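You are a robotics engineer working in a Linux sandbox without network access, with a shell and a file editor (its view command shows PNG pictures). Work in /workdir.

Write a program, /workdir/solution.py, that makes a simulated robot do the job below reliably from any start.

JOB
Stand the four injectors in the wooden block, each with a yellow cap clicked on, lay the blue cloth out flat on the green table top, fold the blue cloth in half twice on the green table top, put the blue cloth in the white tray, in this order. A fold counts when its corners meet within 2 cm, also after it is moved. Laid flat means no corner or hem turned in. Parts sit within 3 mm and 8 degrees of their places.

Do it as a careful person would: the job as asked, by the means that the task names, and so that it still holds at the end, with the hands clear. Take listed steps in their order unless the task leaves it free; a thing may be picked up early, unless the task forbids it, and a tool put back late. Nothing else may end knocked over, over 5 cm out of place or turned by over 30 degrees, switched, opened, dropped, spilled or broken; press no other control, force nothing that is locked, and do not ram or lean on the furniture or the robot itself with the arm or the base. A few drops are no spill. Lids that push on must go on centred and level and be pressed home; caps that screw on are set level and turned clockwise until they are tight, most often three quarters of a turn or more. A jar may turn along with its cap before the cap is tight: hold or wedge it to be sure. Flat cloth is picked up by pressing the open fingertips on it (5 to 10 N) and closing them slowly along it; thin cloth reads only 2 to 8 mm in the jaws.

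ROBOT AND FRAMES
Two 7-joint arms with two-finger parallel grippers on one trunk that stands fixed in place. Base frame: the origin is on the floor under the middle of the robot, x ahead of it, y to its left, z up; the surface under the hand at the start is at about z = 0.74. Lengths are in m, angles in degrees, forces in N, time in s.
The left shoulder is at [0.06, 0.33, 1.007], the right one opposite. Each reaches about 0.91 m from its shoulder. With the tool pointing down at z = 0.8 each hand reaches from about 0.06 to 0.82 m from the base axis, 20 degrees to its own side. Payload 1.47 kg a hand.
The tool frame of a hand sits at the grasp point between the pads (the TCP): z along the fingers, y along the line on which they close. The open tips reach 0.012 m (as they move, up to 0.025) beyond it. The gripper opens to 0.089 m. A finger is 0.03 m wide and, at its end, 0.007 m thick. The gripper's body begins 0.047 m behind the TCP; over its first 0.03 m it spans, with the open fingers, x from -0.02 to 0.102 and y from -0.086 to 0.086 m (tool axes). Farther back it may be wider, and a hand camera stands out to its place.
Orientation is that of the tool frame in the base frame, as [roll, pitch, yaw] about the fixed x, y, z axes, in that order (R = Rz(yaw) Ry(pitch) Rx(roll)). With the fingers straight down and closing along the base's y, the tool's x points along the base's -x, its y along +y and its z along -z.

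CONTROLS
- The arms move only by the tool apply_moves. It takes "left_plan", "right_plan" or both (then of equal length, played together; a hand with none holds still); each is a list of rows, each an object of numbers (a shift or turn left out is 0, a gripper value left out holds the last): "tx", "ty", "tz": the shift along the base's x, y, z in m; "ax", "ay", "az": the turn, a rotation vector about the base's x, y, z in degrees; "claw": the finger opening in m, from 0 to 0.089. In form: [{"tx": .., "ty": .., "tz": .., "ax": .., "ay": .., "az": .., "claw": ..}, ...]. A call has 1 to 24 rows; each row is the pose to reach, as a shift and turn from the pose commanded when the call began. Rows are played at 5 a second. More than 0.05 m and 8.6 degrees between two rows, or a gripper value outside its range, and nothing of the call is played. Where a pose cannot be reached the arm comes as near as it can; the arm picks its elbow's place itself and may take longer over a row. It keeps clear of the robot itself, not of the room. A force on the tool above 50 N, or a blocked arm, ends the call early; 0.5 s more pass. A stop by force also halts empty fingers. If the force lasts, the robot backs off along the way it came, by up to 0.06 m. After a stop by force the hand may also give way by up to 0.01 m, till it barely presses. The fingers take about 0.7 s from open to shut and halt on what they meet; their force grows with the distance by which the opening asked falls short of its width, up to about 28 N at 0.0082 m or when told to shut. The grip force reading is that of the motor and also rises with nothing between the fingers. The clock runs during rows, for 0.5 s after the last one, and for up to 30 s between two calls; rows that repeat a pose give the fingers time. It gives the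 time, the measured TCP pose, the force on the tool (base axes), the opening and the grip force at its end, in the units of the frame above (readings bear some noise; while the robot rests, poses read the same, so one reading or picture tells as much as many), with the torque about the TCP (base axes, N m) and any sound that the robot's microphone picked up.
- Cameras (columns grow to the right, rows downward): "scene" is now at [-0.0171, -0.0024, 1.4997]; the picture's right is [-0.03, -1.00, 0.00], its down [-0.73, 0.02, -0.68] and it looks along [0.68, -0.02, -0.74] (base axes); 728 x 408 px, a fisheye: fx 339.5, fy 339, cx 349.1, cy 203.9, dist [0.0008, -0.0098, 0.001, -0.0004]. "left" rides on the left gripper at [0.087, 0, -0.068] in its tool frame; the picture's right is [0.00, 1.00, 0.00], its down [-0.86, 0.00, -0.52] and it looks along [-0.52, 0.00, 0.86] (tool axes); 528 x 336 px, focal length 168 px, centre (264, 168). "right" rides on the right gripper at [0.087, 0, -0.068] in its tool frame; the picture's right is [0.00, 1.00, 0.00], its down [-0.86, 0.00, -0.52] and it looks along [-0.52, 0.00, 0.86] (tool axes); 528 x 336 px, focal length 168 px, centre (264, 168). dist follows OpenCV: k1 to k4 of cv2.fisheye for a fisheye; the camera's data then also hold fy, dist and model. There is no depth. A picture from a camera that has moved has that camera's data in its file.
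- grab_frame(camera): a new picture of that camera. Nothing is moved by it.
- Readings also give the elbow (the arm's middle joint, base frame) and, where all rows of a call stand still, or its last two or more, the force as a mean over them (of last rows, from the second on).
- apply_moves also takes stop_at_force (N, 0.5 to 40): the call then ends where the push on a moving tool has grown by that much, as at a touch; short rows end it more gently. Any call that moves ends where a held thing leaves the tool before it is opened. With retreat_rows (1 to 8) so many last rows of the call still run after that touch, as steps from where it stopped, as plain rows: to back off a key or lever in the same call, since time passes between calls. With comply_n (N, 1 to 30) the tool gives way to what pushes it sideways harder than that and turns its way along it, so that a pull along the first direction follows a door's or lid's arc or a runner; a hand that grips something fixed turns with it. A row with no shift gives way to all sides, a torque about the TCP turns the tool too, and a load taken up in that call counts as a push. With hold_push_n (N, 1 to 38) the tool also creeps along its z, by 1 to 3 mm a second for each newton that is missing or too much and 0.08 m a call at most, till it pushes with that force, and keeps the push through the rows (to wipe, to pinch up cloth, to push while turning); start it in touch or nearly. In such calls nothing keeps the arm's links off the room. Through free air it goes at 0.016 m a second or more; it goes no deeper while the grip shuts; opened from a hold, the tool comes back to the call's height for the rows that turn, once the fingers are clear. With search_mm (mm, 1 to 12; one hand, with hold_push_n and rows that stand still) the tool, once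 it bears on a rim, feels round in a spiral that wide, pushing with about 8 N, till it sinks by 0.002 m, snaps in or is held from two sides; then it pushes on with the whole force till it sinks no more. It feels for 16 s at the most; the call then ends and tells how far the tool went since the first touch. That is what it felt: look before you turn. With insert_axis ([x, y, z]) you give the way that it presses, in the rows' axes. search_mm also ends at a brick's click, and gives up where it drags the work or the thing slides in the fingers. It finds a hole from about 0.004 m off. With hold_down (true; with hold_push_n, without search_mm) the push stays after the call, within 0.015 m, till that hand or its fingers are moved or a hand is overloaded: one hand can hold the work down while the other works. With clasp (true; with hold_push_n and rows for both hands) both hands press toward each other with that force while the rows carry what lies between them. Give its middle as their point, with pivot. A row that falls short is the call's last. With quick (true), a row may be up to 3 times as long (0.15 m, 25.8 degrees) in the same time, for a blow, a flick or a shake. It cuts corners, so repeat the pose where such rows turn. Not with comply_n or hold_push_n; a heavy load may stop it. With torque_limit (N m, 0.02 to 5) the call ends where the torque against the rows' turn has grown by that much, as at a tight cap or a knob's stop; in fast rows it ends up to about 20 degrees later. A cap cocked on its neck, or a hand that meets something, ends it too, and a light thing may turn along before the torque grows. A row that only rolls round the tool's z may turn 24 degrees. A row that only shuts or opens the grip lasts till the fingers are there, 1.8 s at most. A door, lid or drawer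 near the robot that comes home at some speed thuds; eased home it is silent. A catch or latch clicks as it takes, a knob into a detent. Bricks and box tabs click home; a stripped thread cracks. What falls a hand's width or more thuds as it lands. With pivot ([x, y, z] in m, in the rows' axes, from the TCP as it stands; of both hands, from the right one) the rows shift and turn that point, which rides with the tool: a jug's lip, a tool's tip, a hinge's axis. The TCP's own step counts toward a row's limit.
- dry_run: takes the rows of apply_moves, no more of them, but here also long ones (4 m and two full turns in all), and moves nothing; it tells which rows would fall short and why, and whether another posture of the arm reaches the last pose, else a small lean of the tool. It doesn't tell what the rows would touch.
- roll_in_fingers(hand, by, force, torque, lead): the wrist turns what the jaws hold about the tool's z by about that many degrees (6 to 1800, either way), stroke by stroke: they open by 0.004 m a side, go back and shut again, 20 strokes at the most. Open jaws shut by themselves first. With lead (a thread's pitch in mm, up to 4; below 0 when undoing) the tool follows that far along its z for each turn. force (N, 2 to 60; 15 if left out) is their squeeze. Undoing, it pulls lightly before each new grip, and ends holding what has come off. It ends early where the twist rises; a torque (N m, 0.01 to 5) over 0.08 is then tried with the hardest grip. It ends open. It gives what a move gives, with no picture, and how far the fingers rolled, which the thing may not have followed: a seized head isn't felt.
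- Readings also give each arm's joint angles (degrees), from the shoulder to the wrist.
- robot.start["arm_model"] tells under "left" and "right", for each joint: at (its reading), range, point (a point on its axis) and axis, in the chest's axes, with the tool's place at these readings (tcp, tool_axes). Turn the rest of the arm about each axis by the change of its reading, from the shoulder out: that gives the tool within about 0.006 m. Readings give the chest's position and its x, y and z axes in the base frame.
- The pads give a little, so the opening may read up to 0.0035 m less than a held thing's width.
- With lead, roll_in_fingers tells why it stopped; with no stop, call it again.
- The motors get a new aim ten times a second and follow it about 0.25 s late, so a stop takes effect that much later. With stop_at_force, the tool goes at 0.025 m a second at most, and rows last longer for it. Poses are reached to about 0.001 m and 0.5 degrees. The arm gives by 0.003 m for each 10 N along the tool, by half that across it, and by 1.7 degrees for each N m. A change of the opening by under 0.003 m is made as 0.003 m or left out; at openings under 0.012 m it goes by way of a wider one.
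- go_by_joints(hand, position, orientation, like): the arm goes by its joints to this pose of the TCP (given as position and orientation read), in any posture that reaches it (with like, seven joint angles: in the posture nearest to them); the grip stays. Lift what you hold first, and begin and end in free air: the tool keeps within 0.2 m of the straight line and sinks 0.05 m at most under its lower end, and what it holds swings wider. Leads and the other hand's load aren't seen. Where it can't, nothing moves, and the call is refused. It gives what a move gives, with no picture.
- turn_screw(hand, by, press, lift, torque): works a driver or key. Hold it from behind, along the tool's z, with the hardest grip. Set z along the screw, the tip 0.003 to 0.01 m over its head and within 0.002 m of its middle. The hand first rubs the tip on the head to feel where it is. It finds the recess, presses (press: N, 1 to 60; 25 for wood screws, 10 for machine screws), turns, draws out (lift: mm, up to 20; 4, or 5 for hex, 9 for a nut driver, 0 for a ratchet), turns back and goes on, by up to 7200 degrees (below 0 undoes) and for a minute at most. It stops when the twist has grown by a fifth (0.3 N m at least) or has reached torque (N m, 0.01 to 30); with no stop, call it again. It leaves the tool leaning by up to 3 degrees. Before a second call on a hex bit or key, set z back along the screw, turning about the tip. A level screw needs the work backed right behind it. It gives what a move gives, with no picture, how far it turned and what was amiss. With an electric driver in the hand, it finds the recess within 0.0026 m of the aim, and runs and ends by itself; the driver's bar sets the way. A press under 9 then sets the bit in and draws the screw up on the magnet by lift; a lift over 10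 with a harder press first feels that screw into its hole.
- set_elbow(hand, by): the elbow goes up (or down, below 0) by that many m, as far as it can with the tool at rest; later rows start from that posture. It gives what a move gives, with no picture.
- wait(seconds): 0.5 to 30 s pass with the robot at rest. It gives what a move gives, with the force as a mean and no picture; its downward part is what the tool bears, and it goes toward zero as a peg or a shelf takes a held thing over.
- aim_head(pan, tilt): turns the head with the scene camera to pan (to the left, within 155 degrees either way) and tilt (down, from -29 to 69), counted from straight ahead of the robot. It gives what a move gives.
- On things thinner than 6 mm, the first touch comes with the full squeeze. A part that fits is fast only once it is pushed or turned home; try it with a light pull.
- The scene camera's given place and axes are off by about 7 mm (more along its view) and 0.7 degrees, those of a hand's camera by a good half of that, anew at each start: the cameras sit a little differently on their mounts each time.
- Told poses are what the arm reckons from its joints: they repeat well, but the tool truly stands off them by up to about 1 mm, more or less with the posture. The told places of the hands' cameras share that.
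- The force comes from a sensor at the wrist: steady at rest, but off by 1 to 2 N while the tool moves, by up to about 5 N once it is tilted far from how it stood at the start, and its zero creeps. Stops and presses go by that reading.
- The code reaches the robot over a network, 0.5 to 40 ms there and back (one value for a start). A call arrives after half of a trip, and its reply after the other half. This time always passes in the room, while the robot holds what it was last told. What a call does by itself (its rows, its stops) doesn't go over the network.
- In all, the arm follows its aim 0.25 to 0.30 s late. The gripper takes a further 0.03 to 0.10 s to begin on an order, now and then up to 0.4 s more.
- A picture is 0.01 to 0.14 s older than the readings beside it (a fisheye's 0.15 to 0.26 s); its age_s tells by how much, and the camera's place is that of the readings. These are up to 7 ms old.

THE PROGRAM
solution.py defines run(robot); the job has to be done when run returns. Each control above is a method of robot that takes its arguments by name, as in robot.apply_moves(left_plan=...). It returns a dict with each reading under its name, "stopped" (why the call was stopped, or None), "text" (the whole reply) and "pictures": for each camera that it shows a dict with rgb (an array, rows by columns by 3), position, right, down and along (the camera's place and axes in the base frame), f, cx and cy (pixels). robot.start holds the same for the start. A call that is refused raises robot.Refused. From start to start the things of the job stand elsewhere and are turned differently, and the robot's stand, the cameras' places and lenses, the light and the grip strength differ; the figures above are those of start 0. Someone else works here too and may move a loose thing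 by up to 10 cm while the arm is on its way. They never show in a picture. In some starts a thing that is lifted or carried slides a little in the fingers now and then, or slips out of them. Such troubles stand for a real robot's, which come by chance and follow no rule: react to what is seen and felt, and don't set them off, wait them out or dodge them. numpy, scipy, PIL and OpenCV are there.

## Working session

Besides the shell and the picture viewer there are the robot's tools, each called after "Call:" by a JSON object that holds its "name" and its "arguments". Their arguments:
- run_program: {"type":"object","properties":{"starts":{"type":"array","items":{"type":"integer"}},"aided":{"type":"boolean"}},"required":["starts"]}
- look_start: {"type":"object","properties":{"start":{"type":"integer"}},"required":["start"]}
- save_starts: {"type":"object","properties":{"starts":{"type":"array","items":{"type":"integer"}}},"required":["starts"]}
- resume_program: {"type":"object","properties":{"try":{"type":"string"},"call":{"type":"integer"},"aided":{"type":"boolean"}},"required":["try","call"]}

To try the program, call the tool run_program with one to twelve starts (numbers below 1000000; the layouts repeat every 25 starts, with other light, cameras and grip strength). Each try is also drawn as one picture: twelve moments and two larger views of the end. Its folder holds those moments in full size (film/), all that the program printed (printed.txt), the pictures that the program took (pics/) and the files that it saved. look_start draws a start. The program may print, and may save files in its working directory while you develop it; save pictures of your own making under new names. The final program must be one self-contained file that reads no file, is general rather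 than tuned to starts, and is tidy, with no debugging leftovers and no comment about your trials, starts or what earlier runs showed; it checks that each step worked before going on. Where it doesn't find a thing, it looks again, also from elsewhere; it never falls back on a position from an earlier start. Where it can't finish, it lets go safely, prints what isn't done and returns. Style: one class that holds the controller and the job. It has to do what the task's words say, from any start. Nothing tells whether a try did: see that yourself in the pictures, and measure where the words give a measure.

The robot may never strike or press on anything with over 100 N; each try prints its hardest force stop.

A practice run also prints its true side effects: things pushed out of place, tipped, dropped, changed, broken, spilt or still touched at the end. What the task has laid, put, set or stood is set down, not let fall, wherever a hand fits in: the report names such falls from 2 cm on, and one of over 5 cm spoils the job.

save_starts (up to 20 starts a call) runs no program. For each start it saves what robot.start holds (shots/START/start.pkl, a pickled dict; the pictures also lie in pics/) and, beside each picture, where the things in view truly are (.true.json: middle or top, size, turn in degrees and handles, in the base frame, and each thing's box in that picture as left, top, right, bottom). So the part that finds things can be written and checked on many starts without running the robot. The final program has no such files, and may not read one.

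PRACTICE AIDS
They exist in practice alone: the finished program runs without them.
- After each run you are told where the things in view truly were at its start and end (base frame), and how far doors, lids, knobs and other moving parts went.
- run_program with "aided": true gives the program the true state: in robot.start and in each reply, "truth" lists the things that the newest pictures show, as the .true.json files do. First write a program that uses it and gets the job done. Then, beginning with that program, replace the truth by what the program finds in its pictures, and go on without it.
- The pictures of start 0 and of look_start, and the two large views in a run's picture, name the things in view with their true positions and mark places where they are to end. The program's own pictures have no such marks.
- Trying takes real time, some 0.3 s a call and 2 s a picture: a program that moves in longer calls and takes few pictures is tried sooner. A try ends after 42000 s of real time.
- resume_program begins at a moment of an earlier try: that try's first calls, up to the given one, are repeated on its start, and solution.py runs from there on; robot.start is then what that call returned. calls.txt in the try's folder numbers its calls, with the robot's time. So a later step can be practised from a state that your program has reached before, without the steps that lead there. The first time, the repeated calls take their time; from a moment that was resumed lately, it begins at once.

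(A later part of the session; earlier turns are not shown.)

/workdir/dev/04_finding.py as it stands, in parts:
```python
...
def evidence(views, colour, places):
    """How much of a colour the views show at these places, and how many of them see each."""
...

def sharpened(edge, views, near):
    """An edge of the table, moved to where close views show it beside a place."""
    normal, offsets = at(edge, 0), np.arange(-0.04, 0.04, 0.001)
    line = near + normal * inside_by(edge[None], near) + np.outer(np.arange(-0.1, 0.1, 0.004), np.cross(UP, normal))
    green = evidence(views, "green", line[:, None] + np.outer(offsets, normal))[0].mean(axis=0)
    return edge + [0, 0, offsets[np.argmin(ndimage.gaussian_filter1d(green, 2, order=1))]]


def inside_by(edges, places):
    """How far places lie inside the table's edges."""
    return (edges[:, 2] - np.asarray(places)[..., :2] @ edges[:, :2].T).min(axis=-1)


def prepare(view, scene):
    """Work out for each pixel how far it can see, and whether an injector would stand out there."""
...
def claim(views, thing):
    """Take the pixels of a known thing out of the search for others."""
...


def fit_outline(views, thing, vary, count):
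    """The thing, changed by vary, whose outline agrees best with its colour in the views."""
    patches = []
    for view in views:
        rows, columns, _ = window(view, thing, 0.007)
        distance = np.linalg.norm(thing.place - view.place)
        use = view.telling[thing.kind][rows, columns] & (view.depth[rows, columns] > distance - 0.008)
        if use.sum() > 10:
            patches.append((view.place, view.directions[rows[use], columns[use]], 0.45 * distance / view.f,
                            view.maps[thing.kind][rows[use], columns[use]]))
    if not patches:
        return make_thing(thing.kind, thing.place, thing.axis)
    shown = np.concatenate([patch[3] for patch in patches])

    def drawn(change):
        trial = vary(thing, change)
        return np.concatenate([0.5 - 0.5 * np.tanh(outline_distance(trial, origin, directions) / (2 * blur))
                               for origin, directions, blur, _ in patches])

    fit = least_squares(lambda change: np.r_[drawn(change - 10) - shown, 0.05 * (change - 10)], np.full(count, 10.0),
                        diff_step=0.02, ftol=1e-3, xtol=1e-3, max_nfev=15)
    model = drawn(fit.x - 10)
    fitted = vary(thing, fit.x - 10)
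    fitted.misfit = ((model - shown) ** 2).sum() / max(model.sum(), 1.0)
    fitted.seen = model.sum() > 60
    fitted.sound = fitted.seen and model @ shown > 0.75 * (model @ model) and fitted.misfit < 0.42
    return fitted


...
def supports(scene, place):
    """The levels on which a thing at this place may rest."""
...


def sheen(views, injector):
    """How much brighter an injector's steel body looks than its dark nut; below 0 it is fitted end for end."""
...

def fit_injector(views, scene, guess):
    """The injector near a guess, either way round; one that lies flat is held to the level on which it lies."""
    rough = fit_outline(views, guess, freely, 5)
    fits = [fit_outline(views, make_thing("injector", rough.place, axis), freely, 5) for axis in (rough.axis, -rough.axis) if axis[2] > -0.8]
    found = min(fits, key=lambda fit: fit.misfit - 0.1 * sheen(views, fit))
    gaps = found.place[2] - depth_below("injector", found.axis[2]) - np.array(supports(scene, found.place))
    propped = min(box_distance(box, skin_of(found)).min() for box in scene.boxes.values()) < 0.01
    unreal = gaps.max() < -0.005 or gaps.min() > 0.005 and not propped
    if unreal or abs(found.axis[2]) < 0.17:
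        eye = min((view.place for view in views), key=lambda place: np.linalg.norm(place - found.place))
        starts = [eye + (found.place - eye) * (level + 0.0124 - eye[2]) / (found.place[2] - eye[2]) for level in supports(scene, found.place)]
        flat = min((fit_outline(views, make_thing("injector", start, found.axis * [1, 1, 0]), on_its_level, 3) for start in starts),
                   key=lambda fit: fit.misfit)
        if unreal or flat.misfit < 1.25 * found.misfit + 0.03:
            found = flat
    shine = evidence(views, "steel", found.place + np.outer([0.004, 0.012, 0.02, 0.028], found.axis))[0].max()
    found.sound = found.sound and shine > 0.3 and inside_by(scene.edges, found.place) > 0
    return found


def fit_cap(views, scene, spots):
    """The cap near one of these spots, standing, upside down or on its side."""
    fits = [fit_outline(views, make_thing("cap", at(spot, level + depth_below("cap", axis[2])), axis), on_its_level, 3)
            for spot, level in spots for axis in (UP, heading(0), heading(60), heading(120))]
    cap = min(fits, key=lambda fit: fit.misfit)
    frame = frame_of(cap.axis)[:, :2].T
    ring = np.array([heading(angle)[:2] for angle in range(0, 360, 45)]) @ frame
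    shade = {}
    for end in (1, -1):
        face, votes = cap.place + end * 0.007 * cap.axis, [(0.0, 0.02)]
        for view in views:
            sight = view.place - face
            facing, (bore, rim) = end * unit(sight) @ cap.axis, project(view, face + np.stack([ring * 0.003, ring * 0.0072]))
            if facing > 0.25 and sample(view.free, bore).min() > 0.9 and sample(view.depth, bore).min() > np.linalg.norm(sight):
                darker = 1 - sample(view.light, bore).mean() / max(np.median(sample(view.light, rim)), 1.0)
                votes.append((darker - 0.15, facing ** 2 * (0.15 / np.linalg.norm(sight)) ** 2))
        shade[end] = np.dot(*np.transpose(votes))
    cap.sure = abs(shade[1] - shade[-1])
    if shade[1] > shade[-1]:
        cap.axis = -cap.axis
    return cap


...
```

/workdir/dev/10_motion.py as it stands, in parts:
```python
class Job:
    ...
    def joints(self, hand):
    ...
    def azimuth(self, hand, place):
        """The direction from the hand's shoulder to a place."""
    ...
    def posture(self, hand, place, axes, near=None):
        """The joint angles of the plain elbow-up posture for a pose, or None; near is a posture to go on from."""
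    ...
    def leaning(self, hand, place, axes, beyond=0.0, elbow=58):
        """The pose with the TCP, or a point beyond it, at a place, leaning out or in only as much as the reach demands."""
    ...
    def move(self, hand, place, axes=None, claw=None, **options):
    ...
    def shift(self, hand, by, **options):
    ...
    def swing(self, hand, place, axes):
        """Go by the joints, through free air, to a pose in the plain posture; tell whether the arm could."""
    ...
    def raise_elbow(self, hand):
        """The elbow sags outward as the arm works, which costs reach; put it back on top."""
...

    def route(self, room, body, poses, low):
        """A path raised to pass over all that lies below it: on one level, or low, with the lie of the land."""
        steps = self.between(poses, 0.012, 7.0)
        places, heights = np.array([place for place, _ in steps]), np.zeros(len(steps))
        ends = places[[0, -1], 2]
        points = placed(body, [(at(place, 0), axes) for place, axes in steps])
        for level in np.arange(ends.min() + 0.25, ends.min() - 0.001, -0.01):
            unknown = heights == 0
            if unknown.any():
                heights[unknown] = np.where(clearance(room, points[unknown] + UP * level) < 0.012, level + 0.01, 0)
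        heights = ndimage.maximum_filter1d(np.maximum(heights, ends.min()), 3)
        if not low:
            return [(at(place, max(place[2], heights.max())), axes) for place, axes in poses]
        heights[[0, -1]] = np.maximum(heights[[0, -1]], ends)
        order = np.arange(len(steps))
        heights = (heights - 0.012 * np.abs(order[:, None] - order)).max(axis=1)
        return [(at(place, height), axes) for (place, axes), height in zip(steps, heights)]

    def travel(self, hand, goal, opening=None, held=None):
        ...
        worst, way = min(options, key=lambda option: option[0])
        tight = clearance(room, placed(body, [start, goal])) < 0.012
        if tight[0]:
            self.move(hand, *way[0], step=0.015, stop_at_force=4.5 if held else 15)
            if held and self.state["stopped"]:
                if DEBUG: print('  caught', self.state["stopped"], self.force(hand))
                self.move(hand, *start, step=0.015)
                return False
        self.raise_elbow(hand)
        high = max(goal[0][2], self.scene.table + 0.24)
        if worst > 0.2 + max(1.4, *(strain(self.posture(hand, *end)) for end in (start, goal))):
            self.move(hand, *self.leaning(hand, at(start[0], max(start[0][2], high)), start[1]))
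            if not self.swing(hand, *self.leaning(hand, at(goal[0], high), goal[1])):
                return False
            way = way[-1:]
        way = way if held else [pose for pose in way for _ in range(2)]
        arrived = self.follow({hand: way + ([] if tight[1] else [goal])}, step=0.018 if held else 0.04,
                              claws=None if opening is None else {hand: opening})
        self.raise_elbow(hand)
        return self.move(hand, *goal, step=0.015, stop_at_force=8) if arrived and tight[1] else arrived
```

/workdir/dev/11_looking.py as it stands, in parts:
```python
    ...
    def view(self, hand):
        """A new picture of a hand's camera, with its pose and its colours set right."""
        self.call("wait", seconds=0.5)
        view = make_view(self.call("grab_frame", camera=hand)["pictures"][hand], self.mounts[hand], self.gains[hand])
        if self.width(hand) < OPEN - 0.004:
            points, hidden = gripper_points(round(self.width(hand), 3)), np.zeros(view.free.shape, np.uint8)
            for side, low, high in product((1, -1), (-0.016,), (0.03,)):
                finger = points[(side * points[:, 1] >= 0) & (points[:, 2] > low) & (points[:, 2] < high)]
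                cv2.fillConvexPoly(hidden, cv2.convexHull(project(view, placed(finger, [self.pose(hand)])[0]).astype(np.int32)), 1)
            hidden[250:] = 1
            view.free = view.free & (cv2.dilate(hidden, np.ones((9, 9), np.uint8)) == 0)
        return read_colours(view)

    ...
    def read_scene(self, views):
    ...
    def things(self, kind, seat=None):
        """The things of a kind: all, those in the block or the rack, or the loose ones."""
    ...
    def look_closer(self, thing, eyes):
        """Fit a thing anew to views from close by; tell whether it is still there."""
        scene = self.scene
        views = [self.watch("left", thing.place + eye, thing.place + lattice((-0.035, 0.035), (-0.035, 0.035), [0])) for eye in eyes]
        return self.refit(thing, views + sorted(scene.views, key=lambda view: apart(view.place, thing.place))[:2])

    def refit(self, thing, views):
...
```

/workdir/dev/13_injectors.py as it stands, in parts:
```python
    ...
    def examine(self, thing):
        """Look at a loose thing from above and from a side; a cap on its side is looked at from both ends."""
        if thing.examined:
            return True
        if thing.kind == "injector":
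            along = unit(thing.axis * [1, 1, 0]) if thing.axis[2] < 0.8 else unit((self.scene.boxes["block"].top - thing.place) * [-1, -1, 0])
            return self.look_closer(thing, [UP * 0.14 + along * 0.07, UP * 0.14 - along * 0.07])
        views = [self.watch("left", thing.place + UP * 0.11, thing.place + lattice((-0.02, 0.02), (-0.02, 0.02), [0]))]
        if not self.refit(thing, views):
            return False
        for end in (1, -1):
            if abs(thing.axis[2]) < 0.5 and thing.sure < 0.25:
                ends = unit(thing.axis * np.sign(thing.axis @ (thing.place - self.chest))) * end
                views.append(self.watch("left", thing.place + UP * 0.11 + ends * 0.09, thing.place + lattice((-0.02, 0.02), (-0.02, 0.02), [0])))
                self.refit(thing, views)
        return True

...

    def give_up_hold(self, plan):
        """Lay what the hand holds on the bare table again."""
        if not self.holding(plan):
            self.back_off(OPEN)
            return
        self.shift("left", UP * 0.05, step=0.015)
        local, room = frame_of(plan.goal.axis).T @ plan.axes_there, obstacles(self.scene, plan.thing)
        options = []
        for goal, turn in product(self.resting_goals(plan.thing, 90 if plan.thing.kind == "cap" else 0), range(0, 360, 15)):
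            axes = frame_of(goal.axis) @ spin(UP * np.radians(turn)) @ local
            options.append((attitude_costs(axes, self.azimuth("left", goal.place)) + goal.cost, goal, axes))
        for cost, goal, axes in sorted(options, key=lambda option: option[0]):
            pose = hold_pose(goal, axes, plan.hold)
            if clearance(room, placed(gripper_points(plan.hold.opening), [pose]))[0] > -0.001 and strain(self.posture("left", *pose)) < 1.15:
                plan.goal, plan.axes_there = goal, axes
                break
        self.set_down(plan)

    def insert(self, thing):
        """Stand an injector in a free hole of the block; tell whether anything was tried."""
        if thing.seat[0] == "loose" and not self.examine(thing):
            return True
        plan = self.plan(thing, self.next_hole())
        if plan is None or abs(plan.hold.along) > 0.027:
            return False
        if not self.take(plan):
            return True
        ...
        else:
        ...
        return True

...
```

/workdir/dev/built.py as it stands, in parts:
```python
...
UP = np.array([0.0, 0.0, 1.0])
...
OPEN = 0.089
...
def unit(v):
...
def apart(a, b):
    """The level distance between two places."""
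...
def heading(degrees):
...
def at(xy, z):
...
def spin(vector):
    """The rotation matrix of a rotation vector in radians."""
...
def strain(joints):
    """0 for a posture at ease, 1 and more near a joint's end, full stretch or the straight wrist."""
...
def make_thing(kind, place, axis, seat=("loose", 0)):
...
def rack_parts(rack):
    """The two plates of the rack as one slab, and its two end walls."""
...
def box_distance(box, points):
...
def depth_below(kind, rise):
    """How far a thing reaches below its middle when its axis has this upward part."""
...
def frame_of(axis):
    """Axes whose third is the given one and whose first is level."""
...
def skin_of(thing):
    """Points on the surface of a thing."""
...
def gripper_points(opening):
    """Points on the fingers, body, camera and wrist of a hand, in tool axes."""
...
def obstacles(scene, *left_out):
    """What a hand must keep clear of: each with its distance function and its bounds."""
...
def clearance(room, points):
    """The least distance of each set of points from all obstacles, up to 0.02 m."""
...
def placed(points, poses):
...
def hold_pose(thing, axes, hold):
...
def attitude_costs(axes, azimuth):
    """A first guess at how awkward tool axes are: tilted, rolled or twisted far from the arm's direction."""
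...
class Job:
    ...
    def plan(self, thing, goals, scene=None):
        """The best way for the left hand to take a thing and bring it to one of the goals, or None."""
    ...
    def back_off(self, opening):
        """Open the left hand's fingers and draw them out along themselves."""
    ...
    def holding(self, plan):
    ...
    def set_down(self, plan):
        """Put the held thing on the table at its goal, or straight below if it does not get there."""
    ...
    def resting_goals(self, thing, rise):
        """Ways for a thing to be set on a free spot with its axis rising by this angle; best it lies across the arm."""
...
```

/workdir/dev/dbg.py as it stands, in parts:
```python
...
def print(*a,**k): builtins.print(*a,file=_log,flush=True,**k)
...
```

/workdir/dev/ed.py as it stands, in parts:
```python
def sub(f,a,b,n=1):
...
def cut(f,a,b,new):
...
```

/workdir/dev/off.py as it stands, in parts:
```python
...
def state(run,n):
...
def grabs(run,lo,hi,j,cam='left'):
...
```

```bash
cd /workdir && cat dev/ed.py && cat > /tmp/e.py <<'E'
exec(open('/workdir/dev/ed.py').read())
sub('04_finding.py','''def fit_outline(views, thing, vary, count):
    """The thing, changed by vary, whose outline agrees best with its colour in the views."""''','''def fit_outline(views, thing, vary, count, doubt=lambda trial: ()):
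    """The thing, changed by vary, whose outline agrees best with its colour in the views and leaves the least doubt."""''')
sub('04_finding.py','''    fit = least_squares(lambda change: np.r_[drawn(change - 10) - shown, 0.05 * (change - 10)], np.full(count, 10.0),
                        diff_step=0.02, ftol=1e-3, xtol=1e-3, max_nfev=15)''','''    fit = least_squares(lambda change: np.r_[drawn(change - 10) - shown, 0.05 * (change - 10), doubt(vary(thing, change - 10))],
                        np.full(count, 10.0), diff_step=0.02, ftol=1e-3, xtol=1e-3, max_nfev=15)''')
sub('04_finding.py','''def fit_injector(views, scene, guess):''','''def contacts(scene, injector):
    """How far an injector's nozzle and its body are from touching the table or a box; below 0 they are sunk in."""
    along, radius = np.array([(-41.5, 3.5), (-35, 3.5), *product(range(-26, -2, 5), [9.5]), *product(range(2, 27, 4), [12])]).T / 1000
    points = injector.place + np.outer(along, injector.axis)
    solid = [box for name, box in scene.boxes.items() if name != "rack"] + rack_parts(scene.boxes["rack"])
    gaps = np.min([points[:, 2] - scene.table] + [box_distance(box, points) for box in solid], axis=0) - radius
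    return np.array([gaps[:2].min(), gaps[2:].min()])


def fit_leaning(views, scene, guess):
    """The injector near a guess that stands on its nozzle and leans on a box."""
    def doubt(trial):
        return 4000 * np.minimum(contacts(scene, trial), 0.004 * np.tanh(contacts(scene, trial) / 0.004))

    top = guess.place + 0.035 * guess.axis
    starts = [make_thing("injector", top - 0.035 * unit(axis), axis) for axis in [guess.axis] + [guess.axis + 0.3 * heading(turn) for turn in range(0, 360, 90)]]
    fits = [fit_outline(views, fit_outline(views, start, freely, 5, doubt), freely, 5, doubt) for start in starts]
    return min(fits, key=lambda fit: fit.misfit + 0.005 * np.abs(doubt(fit)).sum())


def fit_injector(views, scene, guess):''')
E
python3 /tmp/e.py; cat > /tmp/t.py <<'E'
exec(open('/workdir/dev/off.py').read())
ims=[]
for run,n,sv,cl,T in (('110_start228',153,(130,153),(166,171),make_thing('injector',[.525,.381,.784],[0.03,-0.21,0.977])),('110_start234',72,(55,72),(73,80),make_thing('injector',[.52,.17,.785],[0,0.12,1]))):
    j=state(run,n); sc=j.scene; S=grabs(run,*sv,j)[-6:]; C=grabs(run,*cl,j)[:2]
    S=sorted(S,key=lambda v:apart(v.place,T.place))
    for v in S+C: prepare(v,sc)
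    t=min(sc.things,key=lambda t:apart(t.place,T.place))
    for o in sc.things:
        if o is not t: claim(S+C,o)
    print(run,'survey',t.place-T.place,t.axis,contacts(sc,T),contacts(sc,t))
    for nm,V in (('C+2',C+S[:2]),('C+S',C+S),('S',S)):
        t0=time.time(); f=fit_leaning(V,sc,t); print(' ',nm,f.place-T.place,f.axis,'%.2f'%f.misfit,contacts(sc,f),f.sound,time.time()-t0)
E
python3 /tmp/t.py; grep -h "^#.* S[0-9]" runs/110_start237/log.txt | head -3; grep -n "injector" runs/110_start234/printed.txt | head
```

```text
def sub(f,a,b,n=1):
    f='/workdir/dev/'+f if not f.startswith('/') else f
    s=open(f).read(); assert a in s,(f,a); open(f,'w').write(s.replace(a,b) if n==0 else s.replace(a,b,n))
def cut(f,a,b,new):
    f='/workdir/dev/'+f
    s=open(f).read(); i=s.index(a); k=s.index(b,i+1) if b else len(s); open(f,'w').write(s[:i]+new+s[k:])
110_start228 survey [ 0.005 -0.     0.003] [-0.23  -0.241  0.943] [-0. -0.] [ 0.005 -0.   ]
  C+2 [-0.001 -0.003  0.   ] [ 0.075 -0.1    0.992] 0.17 [-0.    -0.001] True 0.7463099956512451
  C+S [ 0. -0.  0.] [ 0.011 -0.202  0.979] 0.17 [ 0. -0.] True 0.8315188884735107
  S [0.001 0.    0.   ] [-0.019 -0.213  0.977] 0.11 [-0. -0.] True 0.41901278495788574
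110_start234 survey [-0.004  0.006  0.005] [ 0.002 -0.146  0.989] [ 0. -0.] [-0.007 -0.006]
  C+2 [-0.002  0.001  0.001] [0.011 0.003 1.   ] 0.25 [-0.    -0.001] False 0.7935607433319092
  C+S [-0.002  0.002  0.001] [-0.002  0.001  1.   ] 0.27 [-0.    -0.001] False 0.7873408794403076
  S [-0.002  0.001  0.003] [-0.031  0.006  0.999] 0.13 [-0.  0.] True 0.4786505699157715
#72 S6 blk(-12,0)-1m67 ir0 i(52,-61,35)159!err6 i(51,71,12)109 i(31,22,12)89 c(-121,-131,-5)v c(-84,-57,7)^ c(-100,110,-4)104 c(-59,85,7)^
#122 S6 blk(-12,0)-1m60 ib0 i(51,-61,35)158!err6 i(51,71,12)109 i(31,21,12)89 c(-122,-132,-5)v c(-84,-57,7)^ c(-59,85,7)^ c(-100,109,-4)-13
#175 S6 blk(-12,0)-1m61 ib0 i(52,-61,35)158!err6 i(51,71,12)109 i(31,21,12)89 c(-121,-132,-5)v c(-82,30,7)^ c(-59,84,7)^ c(-100,109,-4)-10
```

```bash
cd /workdir && cat > /tmp/e.py <<'E'
exec(open('/workdir/dev/ed.py').read())
cut('04_finding.py','def fit_leaning(','def fit_cap(','''def fit_leaning(views, scene, guess):
    """The injector near a guess that stands on its nozzle and leans on a box."""
    def doubt(trial):
        gaps = contacts(scene, trial)
        return 4000 * np.minimum(gaps, 0.004 * np.tanh(gaps / 0.004))

    top, axes = guess.place + 0.035 * guess.axis, [guess.axis] + [unit(guess.axis + 0.3 * heading(turn)) for turn in range(0, 360, 90)]
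    fits = [fit_outline(views, make_thing("injector", top - 0.035 * axis, axis), freely, 5, doubt) for axis in axes]
    found = min((fit_outline(views, fit, freely, 5, doubt) for fit in fits), key=lambda fit: fit.misfit + 0.005 * np.abs(doubt(fit)).sum())
    found.sound = found.sound or guess.sound and found.misfit < 0.42
    return found


def fit_lying(views, scene, guess):
    """The injector near a guess that lies flat on the table or the board."""
    eye = min((view.place for view in views), key=lambda place: np.linalg.norm(place - guess.place))
    starts = [eye + (guess.place - eye) * (level + 0.0124 - eye[2]) / (guess.place[2] - eye[2]) for level in supports(scene, guess.place)]
    return min((fit_outline(views, make_thing("injector", start, guess.axis * [1, 1, 0]), on_its_level, 3) for start in starts),
               key=lambda fit: fit.misfit)


def fit_injector(views, scene, guess):
    """The injector near a guess, either way round, held to what it lies or leans on."""
    rough = fit_outline(views, guess, freely, 5)
    fits = [fit_outline(views, make_thing("injector", rough.place, axis), freely, 5) for axis in (rough.axis, -rough.axis) if axis[2] > -0.8]
    found = min(fits, key=lambda fit: fit.misfit - 0.1 * sheen(views, fit))
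    gaps = found.place[2] - depth_below("injector", found.axis[2]) - np.array(supports(scene, found.place))
    propped = min(box_distance(box, skin_of(found)).min() for box in scene.boxes.values()) < 0.01
    unreal = gaps.max() < -0.005 or gaps.min() > 0.005 and not propped
    resting = [fit_lying(views, scene, found)] if unreal or abs(found.axis[2]) < 0.17 else []
    resting += [fit_leaning(views, scene, found)] if propped and found.axis[2] > 0.45 and gaps.min() < 0.02 else []
    best = min(resting, key=lambda fit: fit.misfit, default=found)
    if unreal or best.misfit < 1.25 * found.misfit + (0.1 if best.axis[2] > 0.45 else 0.03):
        found = best
    shine = evidence(views, "steel", found.place + np.outer([0.004, 0.012, 0.02, 0.028], found.axis))[0].max()
    found.sound = found.sound and shine > 0.3 and inside_by(scene.edges, found.place) > 0
    return found


''')
cut('04_finding.py','def sharpened(','def inside_by(','')
sub('11_looking.py','''        return self.refit(thing, views + sorted(scene.views, key=lambda view: apart(view.place, thing.place))[:2])''','''        earlier = sorted(scene.views, key=lambda view: apart(view.place, thing.place))
        return self.refit(thing, views + earlier[:5 if thing.axis[2] > 0.45 else 2])''')
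sub('11_looking.py','''            for side, low, high in product((1, -1), (-0.016,), (0.03,)):
                finger = points[(side * points[:, 1] >= 0) & (points[:, 2] > low) & (points[:, 2] < high)]''','''            for side in (1, -1):
                finger = points[(side * points[:, 1] >= 0) & (points[:, 2] > -0.016)]''')
sub('13_injectors.py','''            along = unit(thing.axis * [1, 1, 0]) if thing.axis[2] < 0.8 else unit((self.scene.boxes["block"].top - thing.place) * [-1, -1, 0])
            return self.look_closer(thing, [UP * 0.14 + along * 0.07, UP * 0.14 - along * 0.07])''','''            aside = unit(thing.axis * [1, 1, 0]) * 0.07
            if thing.axis[2] > 0.8:
                prop = min((self.scene.boxes[name] for name in ("block", "rack", "basket")), key=lambda box: box_distance(box, thing.place))
                aside = prop.turn[:, np.argmin((np.abs((thing.place - prop.top) @ prop.turn) - prop.half)[:2])] * 0.1
            return self.look_closer(thing, [UP * 0.14 + aside, UP * 0.14 - aside])''')
sub('13_injectors.py','''        """Look at a loose thing from above and from a side; a cap on its side is looked at from both ends."""''','''        """Look closely at a loose thing: an injector from two sides, a cap from above and, if it lies on its side, from both ends."""''')
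cut('13_injectors.py','    def give_up_hold(','    def insert(','''    def give_up_hold(self, plan):
        """Lay what the hand holds on the bare table again, as flat as the hold allows."""
        if not self.holding(plan):
            self.back_off(OPEN)
            return
        self.shift("left", UP * 0.05, step=0.015)
        local, room = frame_of(plan.goal.axis).T @ plan.axes_there, obstacles(self.scene, plan.thing)
        options = []
        for rise in (90,) if plan.thing.kind == "cap" else (0, 12, 24, 36):
            for goal, turn in product(self.resting_goals(plan.thing, rise), range(0, 360, 15)):
                axes = frame_of(goal.axis) @ spin(UP * np.radians(turn)) @ local
                options.append((attitude_costs(axes, self.azimuth("left", goal.place)) + goal.cost + rise / 12, goal, axes))
        options.sort(key=lambda option: option[0])

        def possible(option):
            pose = hold_pose(*option[1:], plan.hold)
            return clearance(room, placed(gripper_points(plan.hold.opening), [pose]))[0] > -0.001 and strain(self.posture("left", *pose)) < 1.15

        _, plan.goal, plan.axes_there = next(filter(possible, options[:300]), options[0])
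        self.set_down(plan)

''')
sub('10_motion.py','''        self.raise_elbow(hand)
        high = max(goal[0][2], self.scene.table + 0.24)
        if worst > 0.2 + max(1.4, *(strain(self.posture(hand, *end)) for end in (start, goal))):
            self.move(hand, *self.leaning(hand, at(start[0], max(start[0][2], high)), start[1]))
            if not self.swing(hand, *self.leaning(hand, at(goal[0], high), goal[1])):
                return False
            way = way[-1:]''','''        self.raise_elbow(hand)
        high = max(goal[0][2], self.scene.table + 0.24)
        awkward = worst > 0.2 + max(1.4, *(strain(self.posture(hand, *end)) for end in (start, goal)))
        if awkward or self.wound_up(hand) and not held:
            self.move(hand, *self.leaning(hand, at(start[0], max(start[0][2], high)), start[1]))
            if self.swing(hand, *self.leaning(hand, at(goal[0], high), goal[1])):
                way = way[-1:]
            elif awkward:
                return False''')
sub('10_motion.py','''    def route(self''','''    def wound_up(self, hand):
        """Whether the shoulder and the upper arm have turned far against each other, as they do little by little."""
        return abs(self.joints(hand)[2]) > 90

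    def route(self''')
E
python3 /tmp/e.py; cat > /tmp/t.py <<'E'
exec(open('/workdir/dev/off.py').read())
ims=[]
for run,n,sv in (('110_start228',153,(130,153)),('110_start234',72,(55,72)),('110_start234',98,(80,98)),('110_start237',72,(55,72)),('110_start237',122,(100,122))):
    j=state(run,n); sc=j.scene; S=grabs(run,*sv,j)[-6:]
    t0=time.time(); j.read_scene(S); b=sc.boxes['board'].top
    print(run,time.time()-t0)
    for t in j.things('injector','loose'): print('  ',(t.place-b)*1000,t.axis,t.misfit,t.sound)
E
python3 /tmp/t.py; grep -c . runs/110_start229/log.txt; grep -n -m5 "joint 1\|SHORT" runs/110_start229/log.txt | cut -c1-250;  grep -n -m5 "joint 1\|SHORT" runs/110_start236/log.txt | cut -c1-250
```

```text
110_start228 2.351254940032959
   [-76.966  25.765  12.4  ] [-0.079 -0.997  0.   ] 0.1379427601155556 True
   [ 96.478 106.497  32.005] [-0.019 -0.213  0.977] 0.10499852115917378 True
   [  47.981 -136.05     0.4  ] [ 0.904 -0.428  0.   ] 0.1290211113396175 True
110_start234 2.063816785812378
   [  89.551 -101.777   35.846] [-0.028  0.006  1.   ] 0.13153075026832542 True
110_start234 2.0604190826416016
   [  89.561 -102.895   36.693] [-0.053  0.01   0.999] 0.12933637261546105 True
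110_start237 2.5369815826416016
   [ 50.779 -60.876  30.411] [-0.714  0.278  0.643] 0.15743949852852576 True
   [51.466 71.    12.4  ] [-0.335  0.942  0.   ] 0.09890370544901997 True
   [30.876 21.418 12.4  ] [0.007 1.    0.   ] 0.0651176976479273 True
110_start237 2.4979283809661865
   [ 50.343 -61.461  30.769] [-0.705  0.287  0.648] 0.14001239918569178 True
   [51.441 70.603 12.4  ] [-0.337  0.942  0.   ] 0.1118212751395132 True
   [30.73 20.94 12.4 ] [0.006 1.    0.   ] 0.06690672933935635 True
585
121:  #602 TEXT left hand out of reach, approached as far as the arm can: row 4 (row 4: joint 1 at its end (1 is at the shoulder); short by 0.009 m and 9.0 degrees)
122:  #602 SHORT left [ 0.5401 -0.0537  0.806 ] [ 0.5512 -0.034   0.8091] [ 175.2  -84.7  -88.3   88.6 -103.4  106.   114.8]
132:  #634 TEXT left hand out of reach, approached as far as the arm can: row 11 (row 11: joint 1 at its end (1 is at the shoulder); short by 0.014 m and 8.0 degrees)
133:  #634 SHORT left [ 0.5399 -0.054   0.806 ] [ 0.5372 -0.0288  0.8094] [175.2 -81.5 -90.9  90.  -99.  105.7 125.3]
143:  #666 TEXT left hand out of reach, approached as far as the arm can: row 11 (row 11: joint 1 at its end (1 is at the shoulder); short by 0.013 m and 8.0 degrees)
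29:  #230 TEXT left hand out of reach, approached as far as the arm can: row 5 (row 5: joint 1 at its end (1 is at the shoulder); short by 0.029 m and 0.0 degrees)
30:  #230 SHORT left [ 0.599  -0.1186  0.9538] [ 0.6004 -0.0884  0.954 ] [175.6 -68.2 -93.7  64.9 -61.4  83.  -29. ]
41:  #261 TEXT left hand out of reach, approached as far as the arm can: row 21 (row 21: joint 1 at its end (1 is at the shoulder); short by 0.01 m and 7.0 degrees)
42:  #262 TEXT left hand out of reach, approached as far as the arm can: row 1 (row 1: joint 1 at its end (1 is at the shoulder); short by 0.009 m and 6.0 degrees)
43:  #262 SHORT left [ 0.5983 -0.1186  0.9538] [ 0.5971 -0.0987  0.9337] [175.3 -71.9 -90.7  68.5 -69.2  82.3  -4.6]
```

```bash
cd /workdir && cat dev/06_cloth.py dev/15_folding.py
```

```text
# ---------------------------------------------------------------------- the cloth's outline

def find_cloth(views, scene):
    """The patch of the table that all views show blue: its points, outline and share of the whole cloth."""
    step = 0.002
    grid = level_grid(at(scene.boxes["board"].top + [0.15, -0.38, 0], scene.table + 0.003), (0.4, 0.56), step)
    shown, count = np.ones(grid.shape[:2]), np.zeros(grid.shape[:2])
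    for view in views:
        pixels = project(view, grid)
        seen = sample(view.free, pixels) > 0.99
        shown, count = np.where(seen, np.minimum(shown, sample(view.maps["cloth"], pixels)), shown), count + seen
    mask = (shown > 0.5) & (count > 0) & (inside_by(scene.edges, grid) > -0.015) & (box_distance(scene.boxes["basket"], grid) > 0.03)
    labels, _ = ndimage.label(ndimage.binary_opening(mask))
    sizes = np.bincount(labels.ravel())[1:]
    if not len(sizes) or sizes.max() * step ** 2 < 0.04 * CLOTH ** 2:
        return None
    mask = ndimage.binary_fill_holes(labels == 1 + np.argmax(sizes))
    columns, rows = max(cv2.findContours(mask.astype(np.uint8), cv2.RETR_EXTERNAL, cv2.CHAIN_APPROX_NONE)[0], key=len)[:, 0].T
    cloth = Record(points=grid[mask], outline=grid[rows, columns], share=mask.sum() * (step / CLOTH) ** 2,
                   whole=count[ndimage.binary_dilation(mask, iterations=2)].min() > 0)
    cloth.middle = cloth.points.mean(axis=0)
    box = cv2.boxPoints(cv2.minAreaRect(cloth.outline[:, :2].astype(np.float32)))
    cloth.frame = np.array(sorted((at(corner, grid[0, 0, 2]) for corner in box), key=lambda corner: bearing(corner - cloth.middle)))
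    sides = [unit(b - a) for a, b in zip(cloth.frame, np.roll(cloth.frame, -1, axis=0))]
    cloth.corners = np.array([cloth.outline[np.argmax(cloth.outline @ (before - after))] for before, after in zip(np.roll(sides, 1, axis=0), sides)])
    return cloth


def inward_from(cloth, tip, reach=0.06):
    """The direction from a tip of the outline into the cloth."""
    return unit(cloth.points[np.linalg.norm(cloth.points - tip, axis=1) < reach].mean(axis=0) - tip)


def edge_of(cloth, way):
    """The two far (1) or near (-1) corners, the left one first."""
    corners = cloth.corners[np.argsort(-way * cloth.corners[:, 0])[:2]]
    return corners[np.argsort(-corners[:, 1])]


def crease_of(cloth):
    """The middle of the folded cloth's left side, and the direction in which that side faces."""
    outward, middle = heading(wrap(bearing(cloth.frame[1] - cloth.frame[0]), 90) + 90), cloth.frame.mean(axis=0)
    return middle + outward * extent(cloth, middle, outward), outward


def extent(cloth, start, way):
    """How far the cloth reaches from a place in a direction."""
    offsets = cloth.outline - start
    return (offsets @ way)[np.abs(offsets @ np.cross(UP, way)) < 0.02].max(initial=0)


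def sharp_tips(cloth):
    """The tips of the outline, clockwise, each with the angle that the cloth fills around it."""
    outline = cloth.outline[::2]
    distances = np.linalg.norm(outline[:, None, :2] - cloth.points[::3, :2], axis=2)
    area = 3 * cloth.share * CLOTH ** 2 / len(cloth.points)
    angles = np.mean([(distances < reach).sum(axis=1) * area / (np.pi * reach ** 2) * 360 for reach in (0.025, 0.05)], axis=0)
    near = np.linalg.norm(outline[:, None] - outline, axis=2) < 0.03
    tips = [(outline[index], angles[index]) for index in range(len(outline))
            if angles[index] < 145 and index == np.argmin(np.where(near[index], angles, 360))]
    return sorted(tips, key=lambda tip: -bearing(tip[0] - cloth.middle))


def whole_edges(cloth):
    """Pairs of tips that may be the ends of one side, each with a cost; the left end first, as seen from the cloth."""
    edges = []
    for (left, left_angle), (right, right_angle) in permutations(sharp_tips(cloth), 2):
        outward = np.cross(UP, unit(right - left))
        beyond = ((cloth.points - left) @ outward > 0.01).mean()
        cost = abs(apart(left, right) - CLOTH) / 0.02 + (abs(left_angle - 100) + abs(right_angle - 100)) / 20 + beyond / 0.04
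        edges.append(Record(ends=(left, right), turn=bearing(outward), cost=cost))
    return edges


def best_edge(cloth, combed):
    """The likeliest whole side, or None; one that faces the robot counts less, and so does the one last combed from."""
    edges = whole_edges(cloth)
    for edge in edges:
        edge.cost += 1.0 * (abs(edge.turn) > 105) + 2.5 * (abs(wrap(edge.turn - combed)) < 45)
    return min(edges, key=lambda edge: edge.cost, default=None)


def unflatness(cloth):
    """How far the outline falls short of the whole square: at its corners, in its size, or on average along two sides."""
    sizes = np.linalg.norm(cloth.frame[:2] - cloth.frame[1:3], axis=1)
    missing = sizes.prod() - cloth.share * CLOTH ** 2
    return max(np.linalg.norm(cloth.corners - cloth.frame, axis=1).max(), CLOTH + 0.003 - sizes.min(), missing / (2 * CLOTH))


def misfold(cloth, size):
    """How far the sides of the outline differ from those of a cloth folded to this depth and width."""
    sides = [np.linalg.norm(corners - np.roll(corners, -1, axis=0), axis=1).reshape(2, 2) for corners in (cloth.corners, cloth.frame)]
    return np.abs(np.vstack(sides) - size - 0.003).max()


def is_folded(cloth, within):
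    return misfold(cloth, (CLOTH / 2, CLOTH / 2)) < within



    # ------------------------------------------------------------------ folding the cloth

    def first_fold(self, cloth):
        """Lift the cloth by the middles of two sides and draw it down doubled, with the crease ahead."""
        end = self.spot + [0.015, 0, 0]
        left, right = (edge_of(cloth, 1) + edge_of(cloth, -1)) / 2
        along = unit(right - left)
        self.facing, headings = dict.fromkeys(HANDS, 0), dict.fromkeys(HANDS, -90)
        if self.pinch({"left": (left + along * 0.018, bearing(along)), "right": (right - along * 0.018, bearing(along))}):
            half = apart(*map(self.tips, HANDS)) / 2
            self.lift(HANDS, UP * 0.08)
            brink = -inside_by(self.scene.edges, end)
            path = [(brink - 0.03, 0.19), (brink - 0.03, 0.1), (-0.1, 0.065), (-0.04, 0.025), (0, 0.011)]
            if self.carry({hand: [end + [x, SIDE[hand] * half, z] for x, z in path] for hand in HANDS}, headings, 0.025, -22):
                self.let_go(*HANDS, opening=0.022)
        self.release()

    def measure_strip(self, spot, across):
        """Look at the doubled cloth from close above a spot; give its middle and its length along the line through that spot."""
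        view, line = self.view("left"), np.linspace(0.07, 0.19, 240)[:, None] * across
        starts = at(spot, self.scene.table + 0.003) + np.linspace(-0.02, 0.02, 9)[:, None, None] * np.cross(across, UP)
        left, right = (0.07 + 0.12 * (sample(view.maps["cloth"], project(view, starts + line * side)) > 0.5).mean() for side in (1, -1))
        return spot + across * (left - right) / 2, left + right

    def take_middle(self, spot, across):
        """Crease the middle of the doubled cloth, and gather it in steps into a loop taller than the pads, whose neck they grip."""
        def pose(opening, above=0.0):
            place, axes = self.pinch_pose("left", spot + across * 0.0007, bearing(across) - 90, opening, [0])[1]
            return place + UP * above, axes

        if not self.travel("left", pose(OPEN, 0.06), OPEN):
            return False
        for stage in range(8):
            spot, length = self.measure_strip(spot, across)
            opening, goal = (length - 0.205, 0.0) if stage else (0.04, 0.028)
            if opening > OPEN + 0.007:
                opening, goal = opening - 0.037, 0.038
            opening = min(opening, OPEN)
            if opening < 0.04 or not self.move("left", *pose(opening), claw=opening, step=0.012):
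                break
            self.slide_fingers(["left"], 9, goal)
            if not goal:
                self.shift("left", UP * 0.04, step=0.01)
                if DEBUG: middle, rest = self.measure_strip(self.tips("left"), across)
                if DEBUG: print('  #%d loop' % self.n, stage, 'op %.1f w %.1f asym %.1f rest %.0f' % (opening * 1000, self.width("left") * 1000, 2000 * (middle - self.tips("left")) @ across, rest * 1000))
                if 0.003 < self.width("left") < 0.0095:
                    return True
                self.shift("left", -UP * 0.035, step=0.01)
                self.slide_fingers(["left"], 9, opening)
            self.move("left", *pose(self.width("left"), 0.006), claw=min(self.width("left") + 0.006, OPEN), step=0.01)
            self.move("left", *pose(OPEN, 0.06), claw=OPEN, step=0.012)
        return False

    def second_fold(self, cloth):
        """Lift the doubled cloth by its middle and draw it down doubled again, with the crease to the left."""
        corners, ends = edge_of(cloth, -1), edge_of(cloth, 1)
        self.park("right")
        if self.take_middle(0.57 * corners.mean(axis=0) + 0.43 * ends.mean(axis=0), unit(corners[0] - corners[1] + ends[0] - ends[1])):
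            ahead = np.clip(0.48 - self.spot[0], -0.06, 0.03)
            shape = (-0.22, 0.12, 0), (-0.22, 0.109, 0), (-0.152, 0.083, 22), (-0.114, 0.058, 36), (-0.076, 0.022, 45), (-0.046, 0.01, 45), (0, 0.009, 45)
            paths = [[self.leaning("left", self.spot + [ahead, end + y, z], trailing(0, -roll), TIP, 40) for y, z, roll in shape]
                     for end in np.arange(0.06, -0.05, -0.02)]
            self.lift(["left"], UP * 0.11)
            if self.has_cloth("left"):
                self.follow({"left": min(paths, key=lambda path: max(self.awkwardness("left", path[-1:], 0.0), 1.5))}, step=0.022)
        self.release()

    def fold_twice(self, cloth):
        """Fold the flat cloth and measure it after each fold; give the cloth as it then lies."""
        self.first_fold(cloth)
        cloth = self.see_cloth()
        if DEBUG: print('  mis1 %.4f' % misfold(cloth, (CLOTH / 2, CLOTH)))
        if misfold(cloth, (CLOTH / 2, CLOTH)) < 0.012:
            self.second_fold(cloth)
            cloth = self.see_cloth()
        if DEBUG: print('  mis2 %.4f' % misfold(cloth, (CLOTH / 2, CLOTH / 2)))
        return cloth

    # ------------------------------------------------------------------ the tray

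    def see_tray(self, cloth):
        """Look at the tray and at the cloth anew with the left hand's camera."""
        tray = self.scene.boxes["tray"]
        targets = tray.top + lattice((-0.14, 0, 0.14), (-0.14, 0, 0.14), [0])
        views = [self.watch("left", tray.top + [-0.15, side, 0.3], targets, attitude(0, -30)) for side in (0.05, -0.1)]
        self.follow_box(views, "tray", 0.12)
        return self.scene.boxes["tray"], self.see_cloth("left", (find_cloth(views, self.scene) or cloth).middle)

    def way_into_tray(self):
        """The points that lead over the tray's right rim, none farther out than need be, and the pitch that reaches the last."""
        tray = self.scene.boxes["tray"]
        points = [at(tray.top, self.scene.table) + tray.turn @ [-0.021, y, z] for y, z in ((-0.19, 0.04), (-0.13, 0.05), (-0.03, 0.05), (0.02, 0.016))]
        shoulder = self.chest + self.models["left"].point[0]
        reach = max(apart(points[-1], shoulder), 0.72)
        points = [point - heading(self.azimuth("left", point)) * max(apart(point, shoulder) - reach, 0) for point in points]
        for pitch in range(0, -40, -3):
            axes = attitude(tray.yaw, pitch)
            if within_reach(self.posture("left", points[-1] - TIP * axes[:, 2], axes), 45):
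                break
        return points, pitch

    def draw_in(self, crease, outward):
        """Pinch up all layers beside the crease, draw the cloth over the tray's rim and spread it out inside."""
        tray, opening, (points, pitch) = self.scene.boxes["tray"], 0.068, self.way_into_tray()
        spot = crease + outward * (0.004 - opening / 2) + np.cross(UP, outward) * 0.011
        if self.pinch({"left": (spot, bearing(outward) - 90, range(pitch, -45, -6))}, opening, tries=1, widths=(0.0035, 0.02), still=-outward):
            axes = spin(UP * np.radians(tray.yaw + 90 - bearing(outward))) @ self.axes("left")
            ahead = [point for point in points[:-1] if (point - spot) @ tray.turn[:, 1] > 0.03] + points[-1:]
            self.follow({"left": [self.position("left") + outward * 0.025 + UP * 0.005,
                                  *(self.leaning("left", point, axes, TIP, 30) for point in ahead)]}, step=0.018)
            if self.has_cloth("left") and apart(self.tips("left"), points[-1]) < 0.02:
                self.slide_fingers(["left"], 6, opening + 0.006, -tray.turn[:, 1])
            self.let_go("left", opening=max(self.width("left"), 0.03))

    def put_in_tray(self, cloth):
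        """Bring the folded cloth into the tray, taking it anew where it slips; tell whether it lies there folded."""
        self.park("right")
        for _ in range(7):
            tray, cloth = self.see_tray(cloth)
            crease, outward = crease_of(cloth)
            spare = (tray.half - np.abs((cloth.outline - tray.top) @ tray.turn))[:, :2].min(axis=1)
            over = (tray.half - np.abs((crease - tray.top) @ tray.turn))[:2].min()
            if DEBUG: print('  tray spare %.3f %.3f over %.3f mis %.4f' % (spare.min(), spare.max(), over, misfold(cloth, (CLOTH / 2, CLOTH / 2))), tray.top, tray.yaw)
            if spare.min() > 0.003 or not is_folded(cloth, 0.045):
                return is_folded(cloth, 0.017)
            if -0.025 < over < 0.075:
                start, (first, *_, last) = crease - outward * 0.125, self.way_into_tray()[0]
                self.drag({"left": (start, start + unit(at(first - last, 0)) * (0.05 + over))})
            else:
                self.draw_in(crease, outward)
        return False

    def put_away_cloth(self):
        """Spread, fold and put away the cloth, beginning anew where a fold comes out askew."""
        self.scene.heaps = []
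        self.park("left")
        self.choose_spot()
        folded = False
        for _ in range(6):
            self.steps_done = 1
            cloth = self.spread_cloth(folded)
            self.steps_done = 2
            cloth = self.fold_twice(cloth)
            if is_folded(cloth, 0.011):
                self.steps_done = 3
                if self.put_in_tray(cloth):
                    return
                self.park("left")
            folded = cloth.share < 0.7
        raise Trouble("the blue cloth does not stay folded with its corners together")

    # ------------------------------------------------------------------ the job

    def withdraw(self):
        """Set down what a hand still holds, put back what was slid aside, and take both hands clear."""
        for hand in HANDS:
            if 0.0008 < self.width(hand) < 0.027:
                self.move(hand, at(self.position(hand), self.scene.table + 0.03), step=0.005, stop_at_force=4)
                self.let_go(hand, opening=0.036)
        self.slide_back()
        self.part_arms()

    def do(self):
        try:
            self.set_up()
            self.stand_injectors()
            self.put_away_cloth()
            print("Done: " + "; ".join(STEPS) + ".")
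        except Exception as trouble:
            if DEBUG: import traceback; print(traceback.format_exc())
            print(f"Stopped, as {trouble}. Not done: " + "; ".join(STEPS[self.steps_done:]) + ".")
        self.withdraw()


def run(robot):
    Job(robot).do()
```

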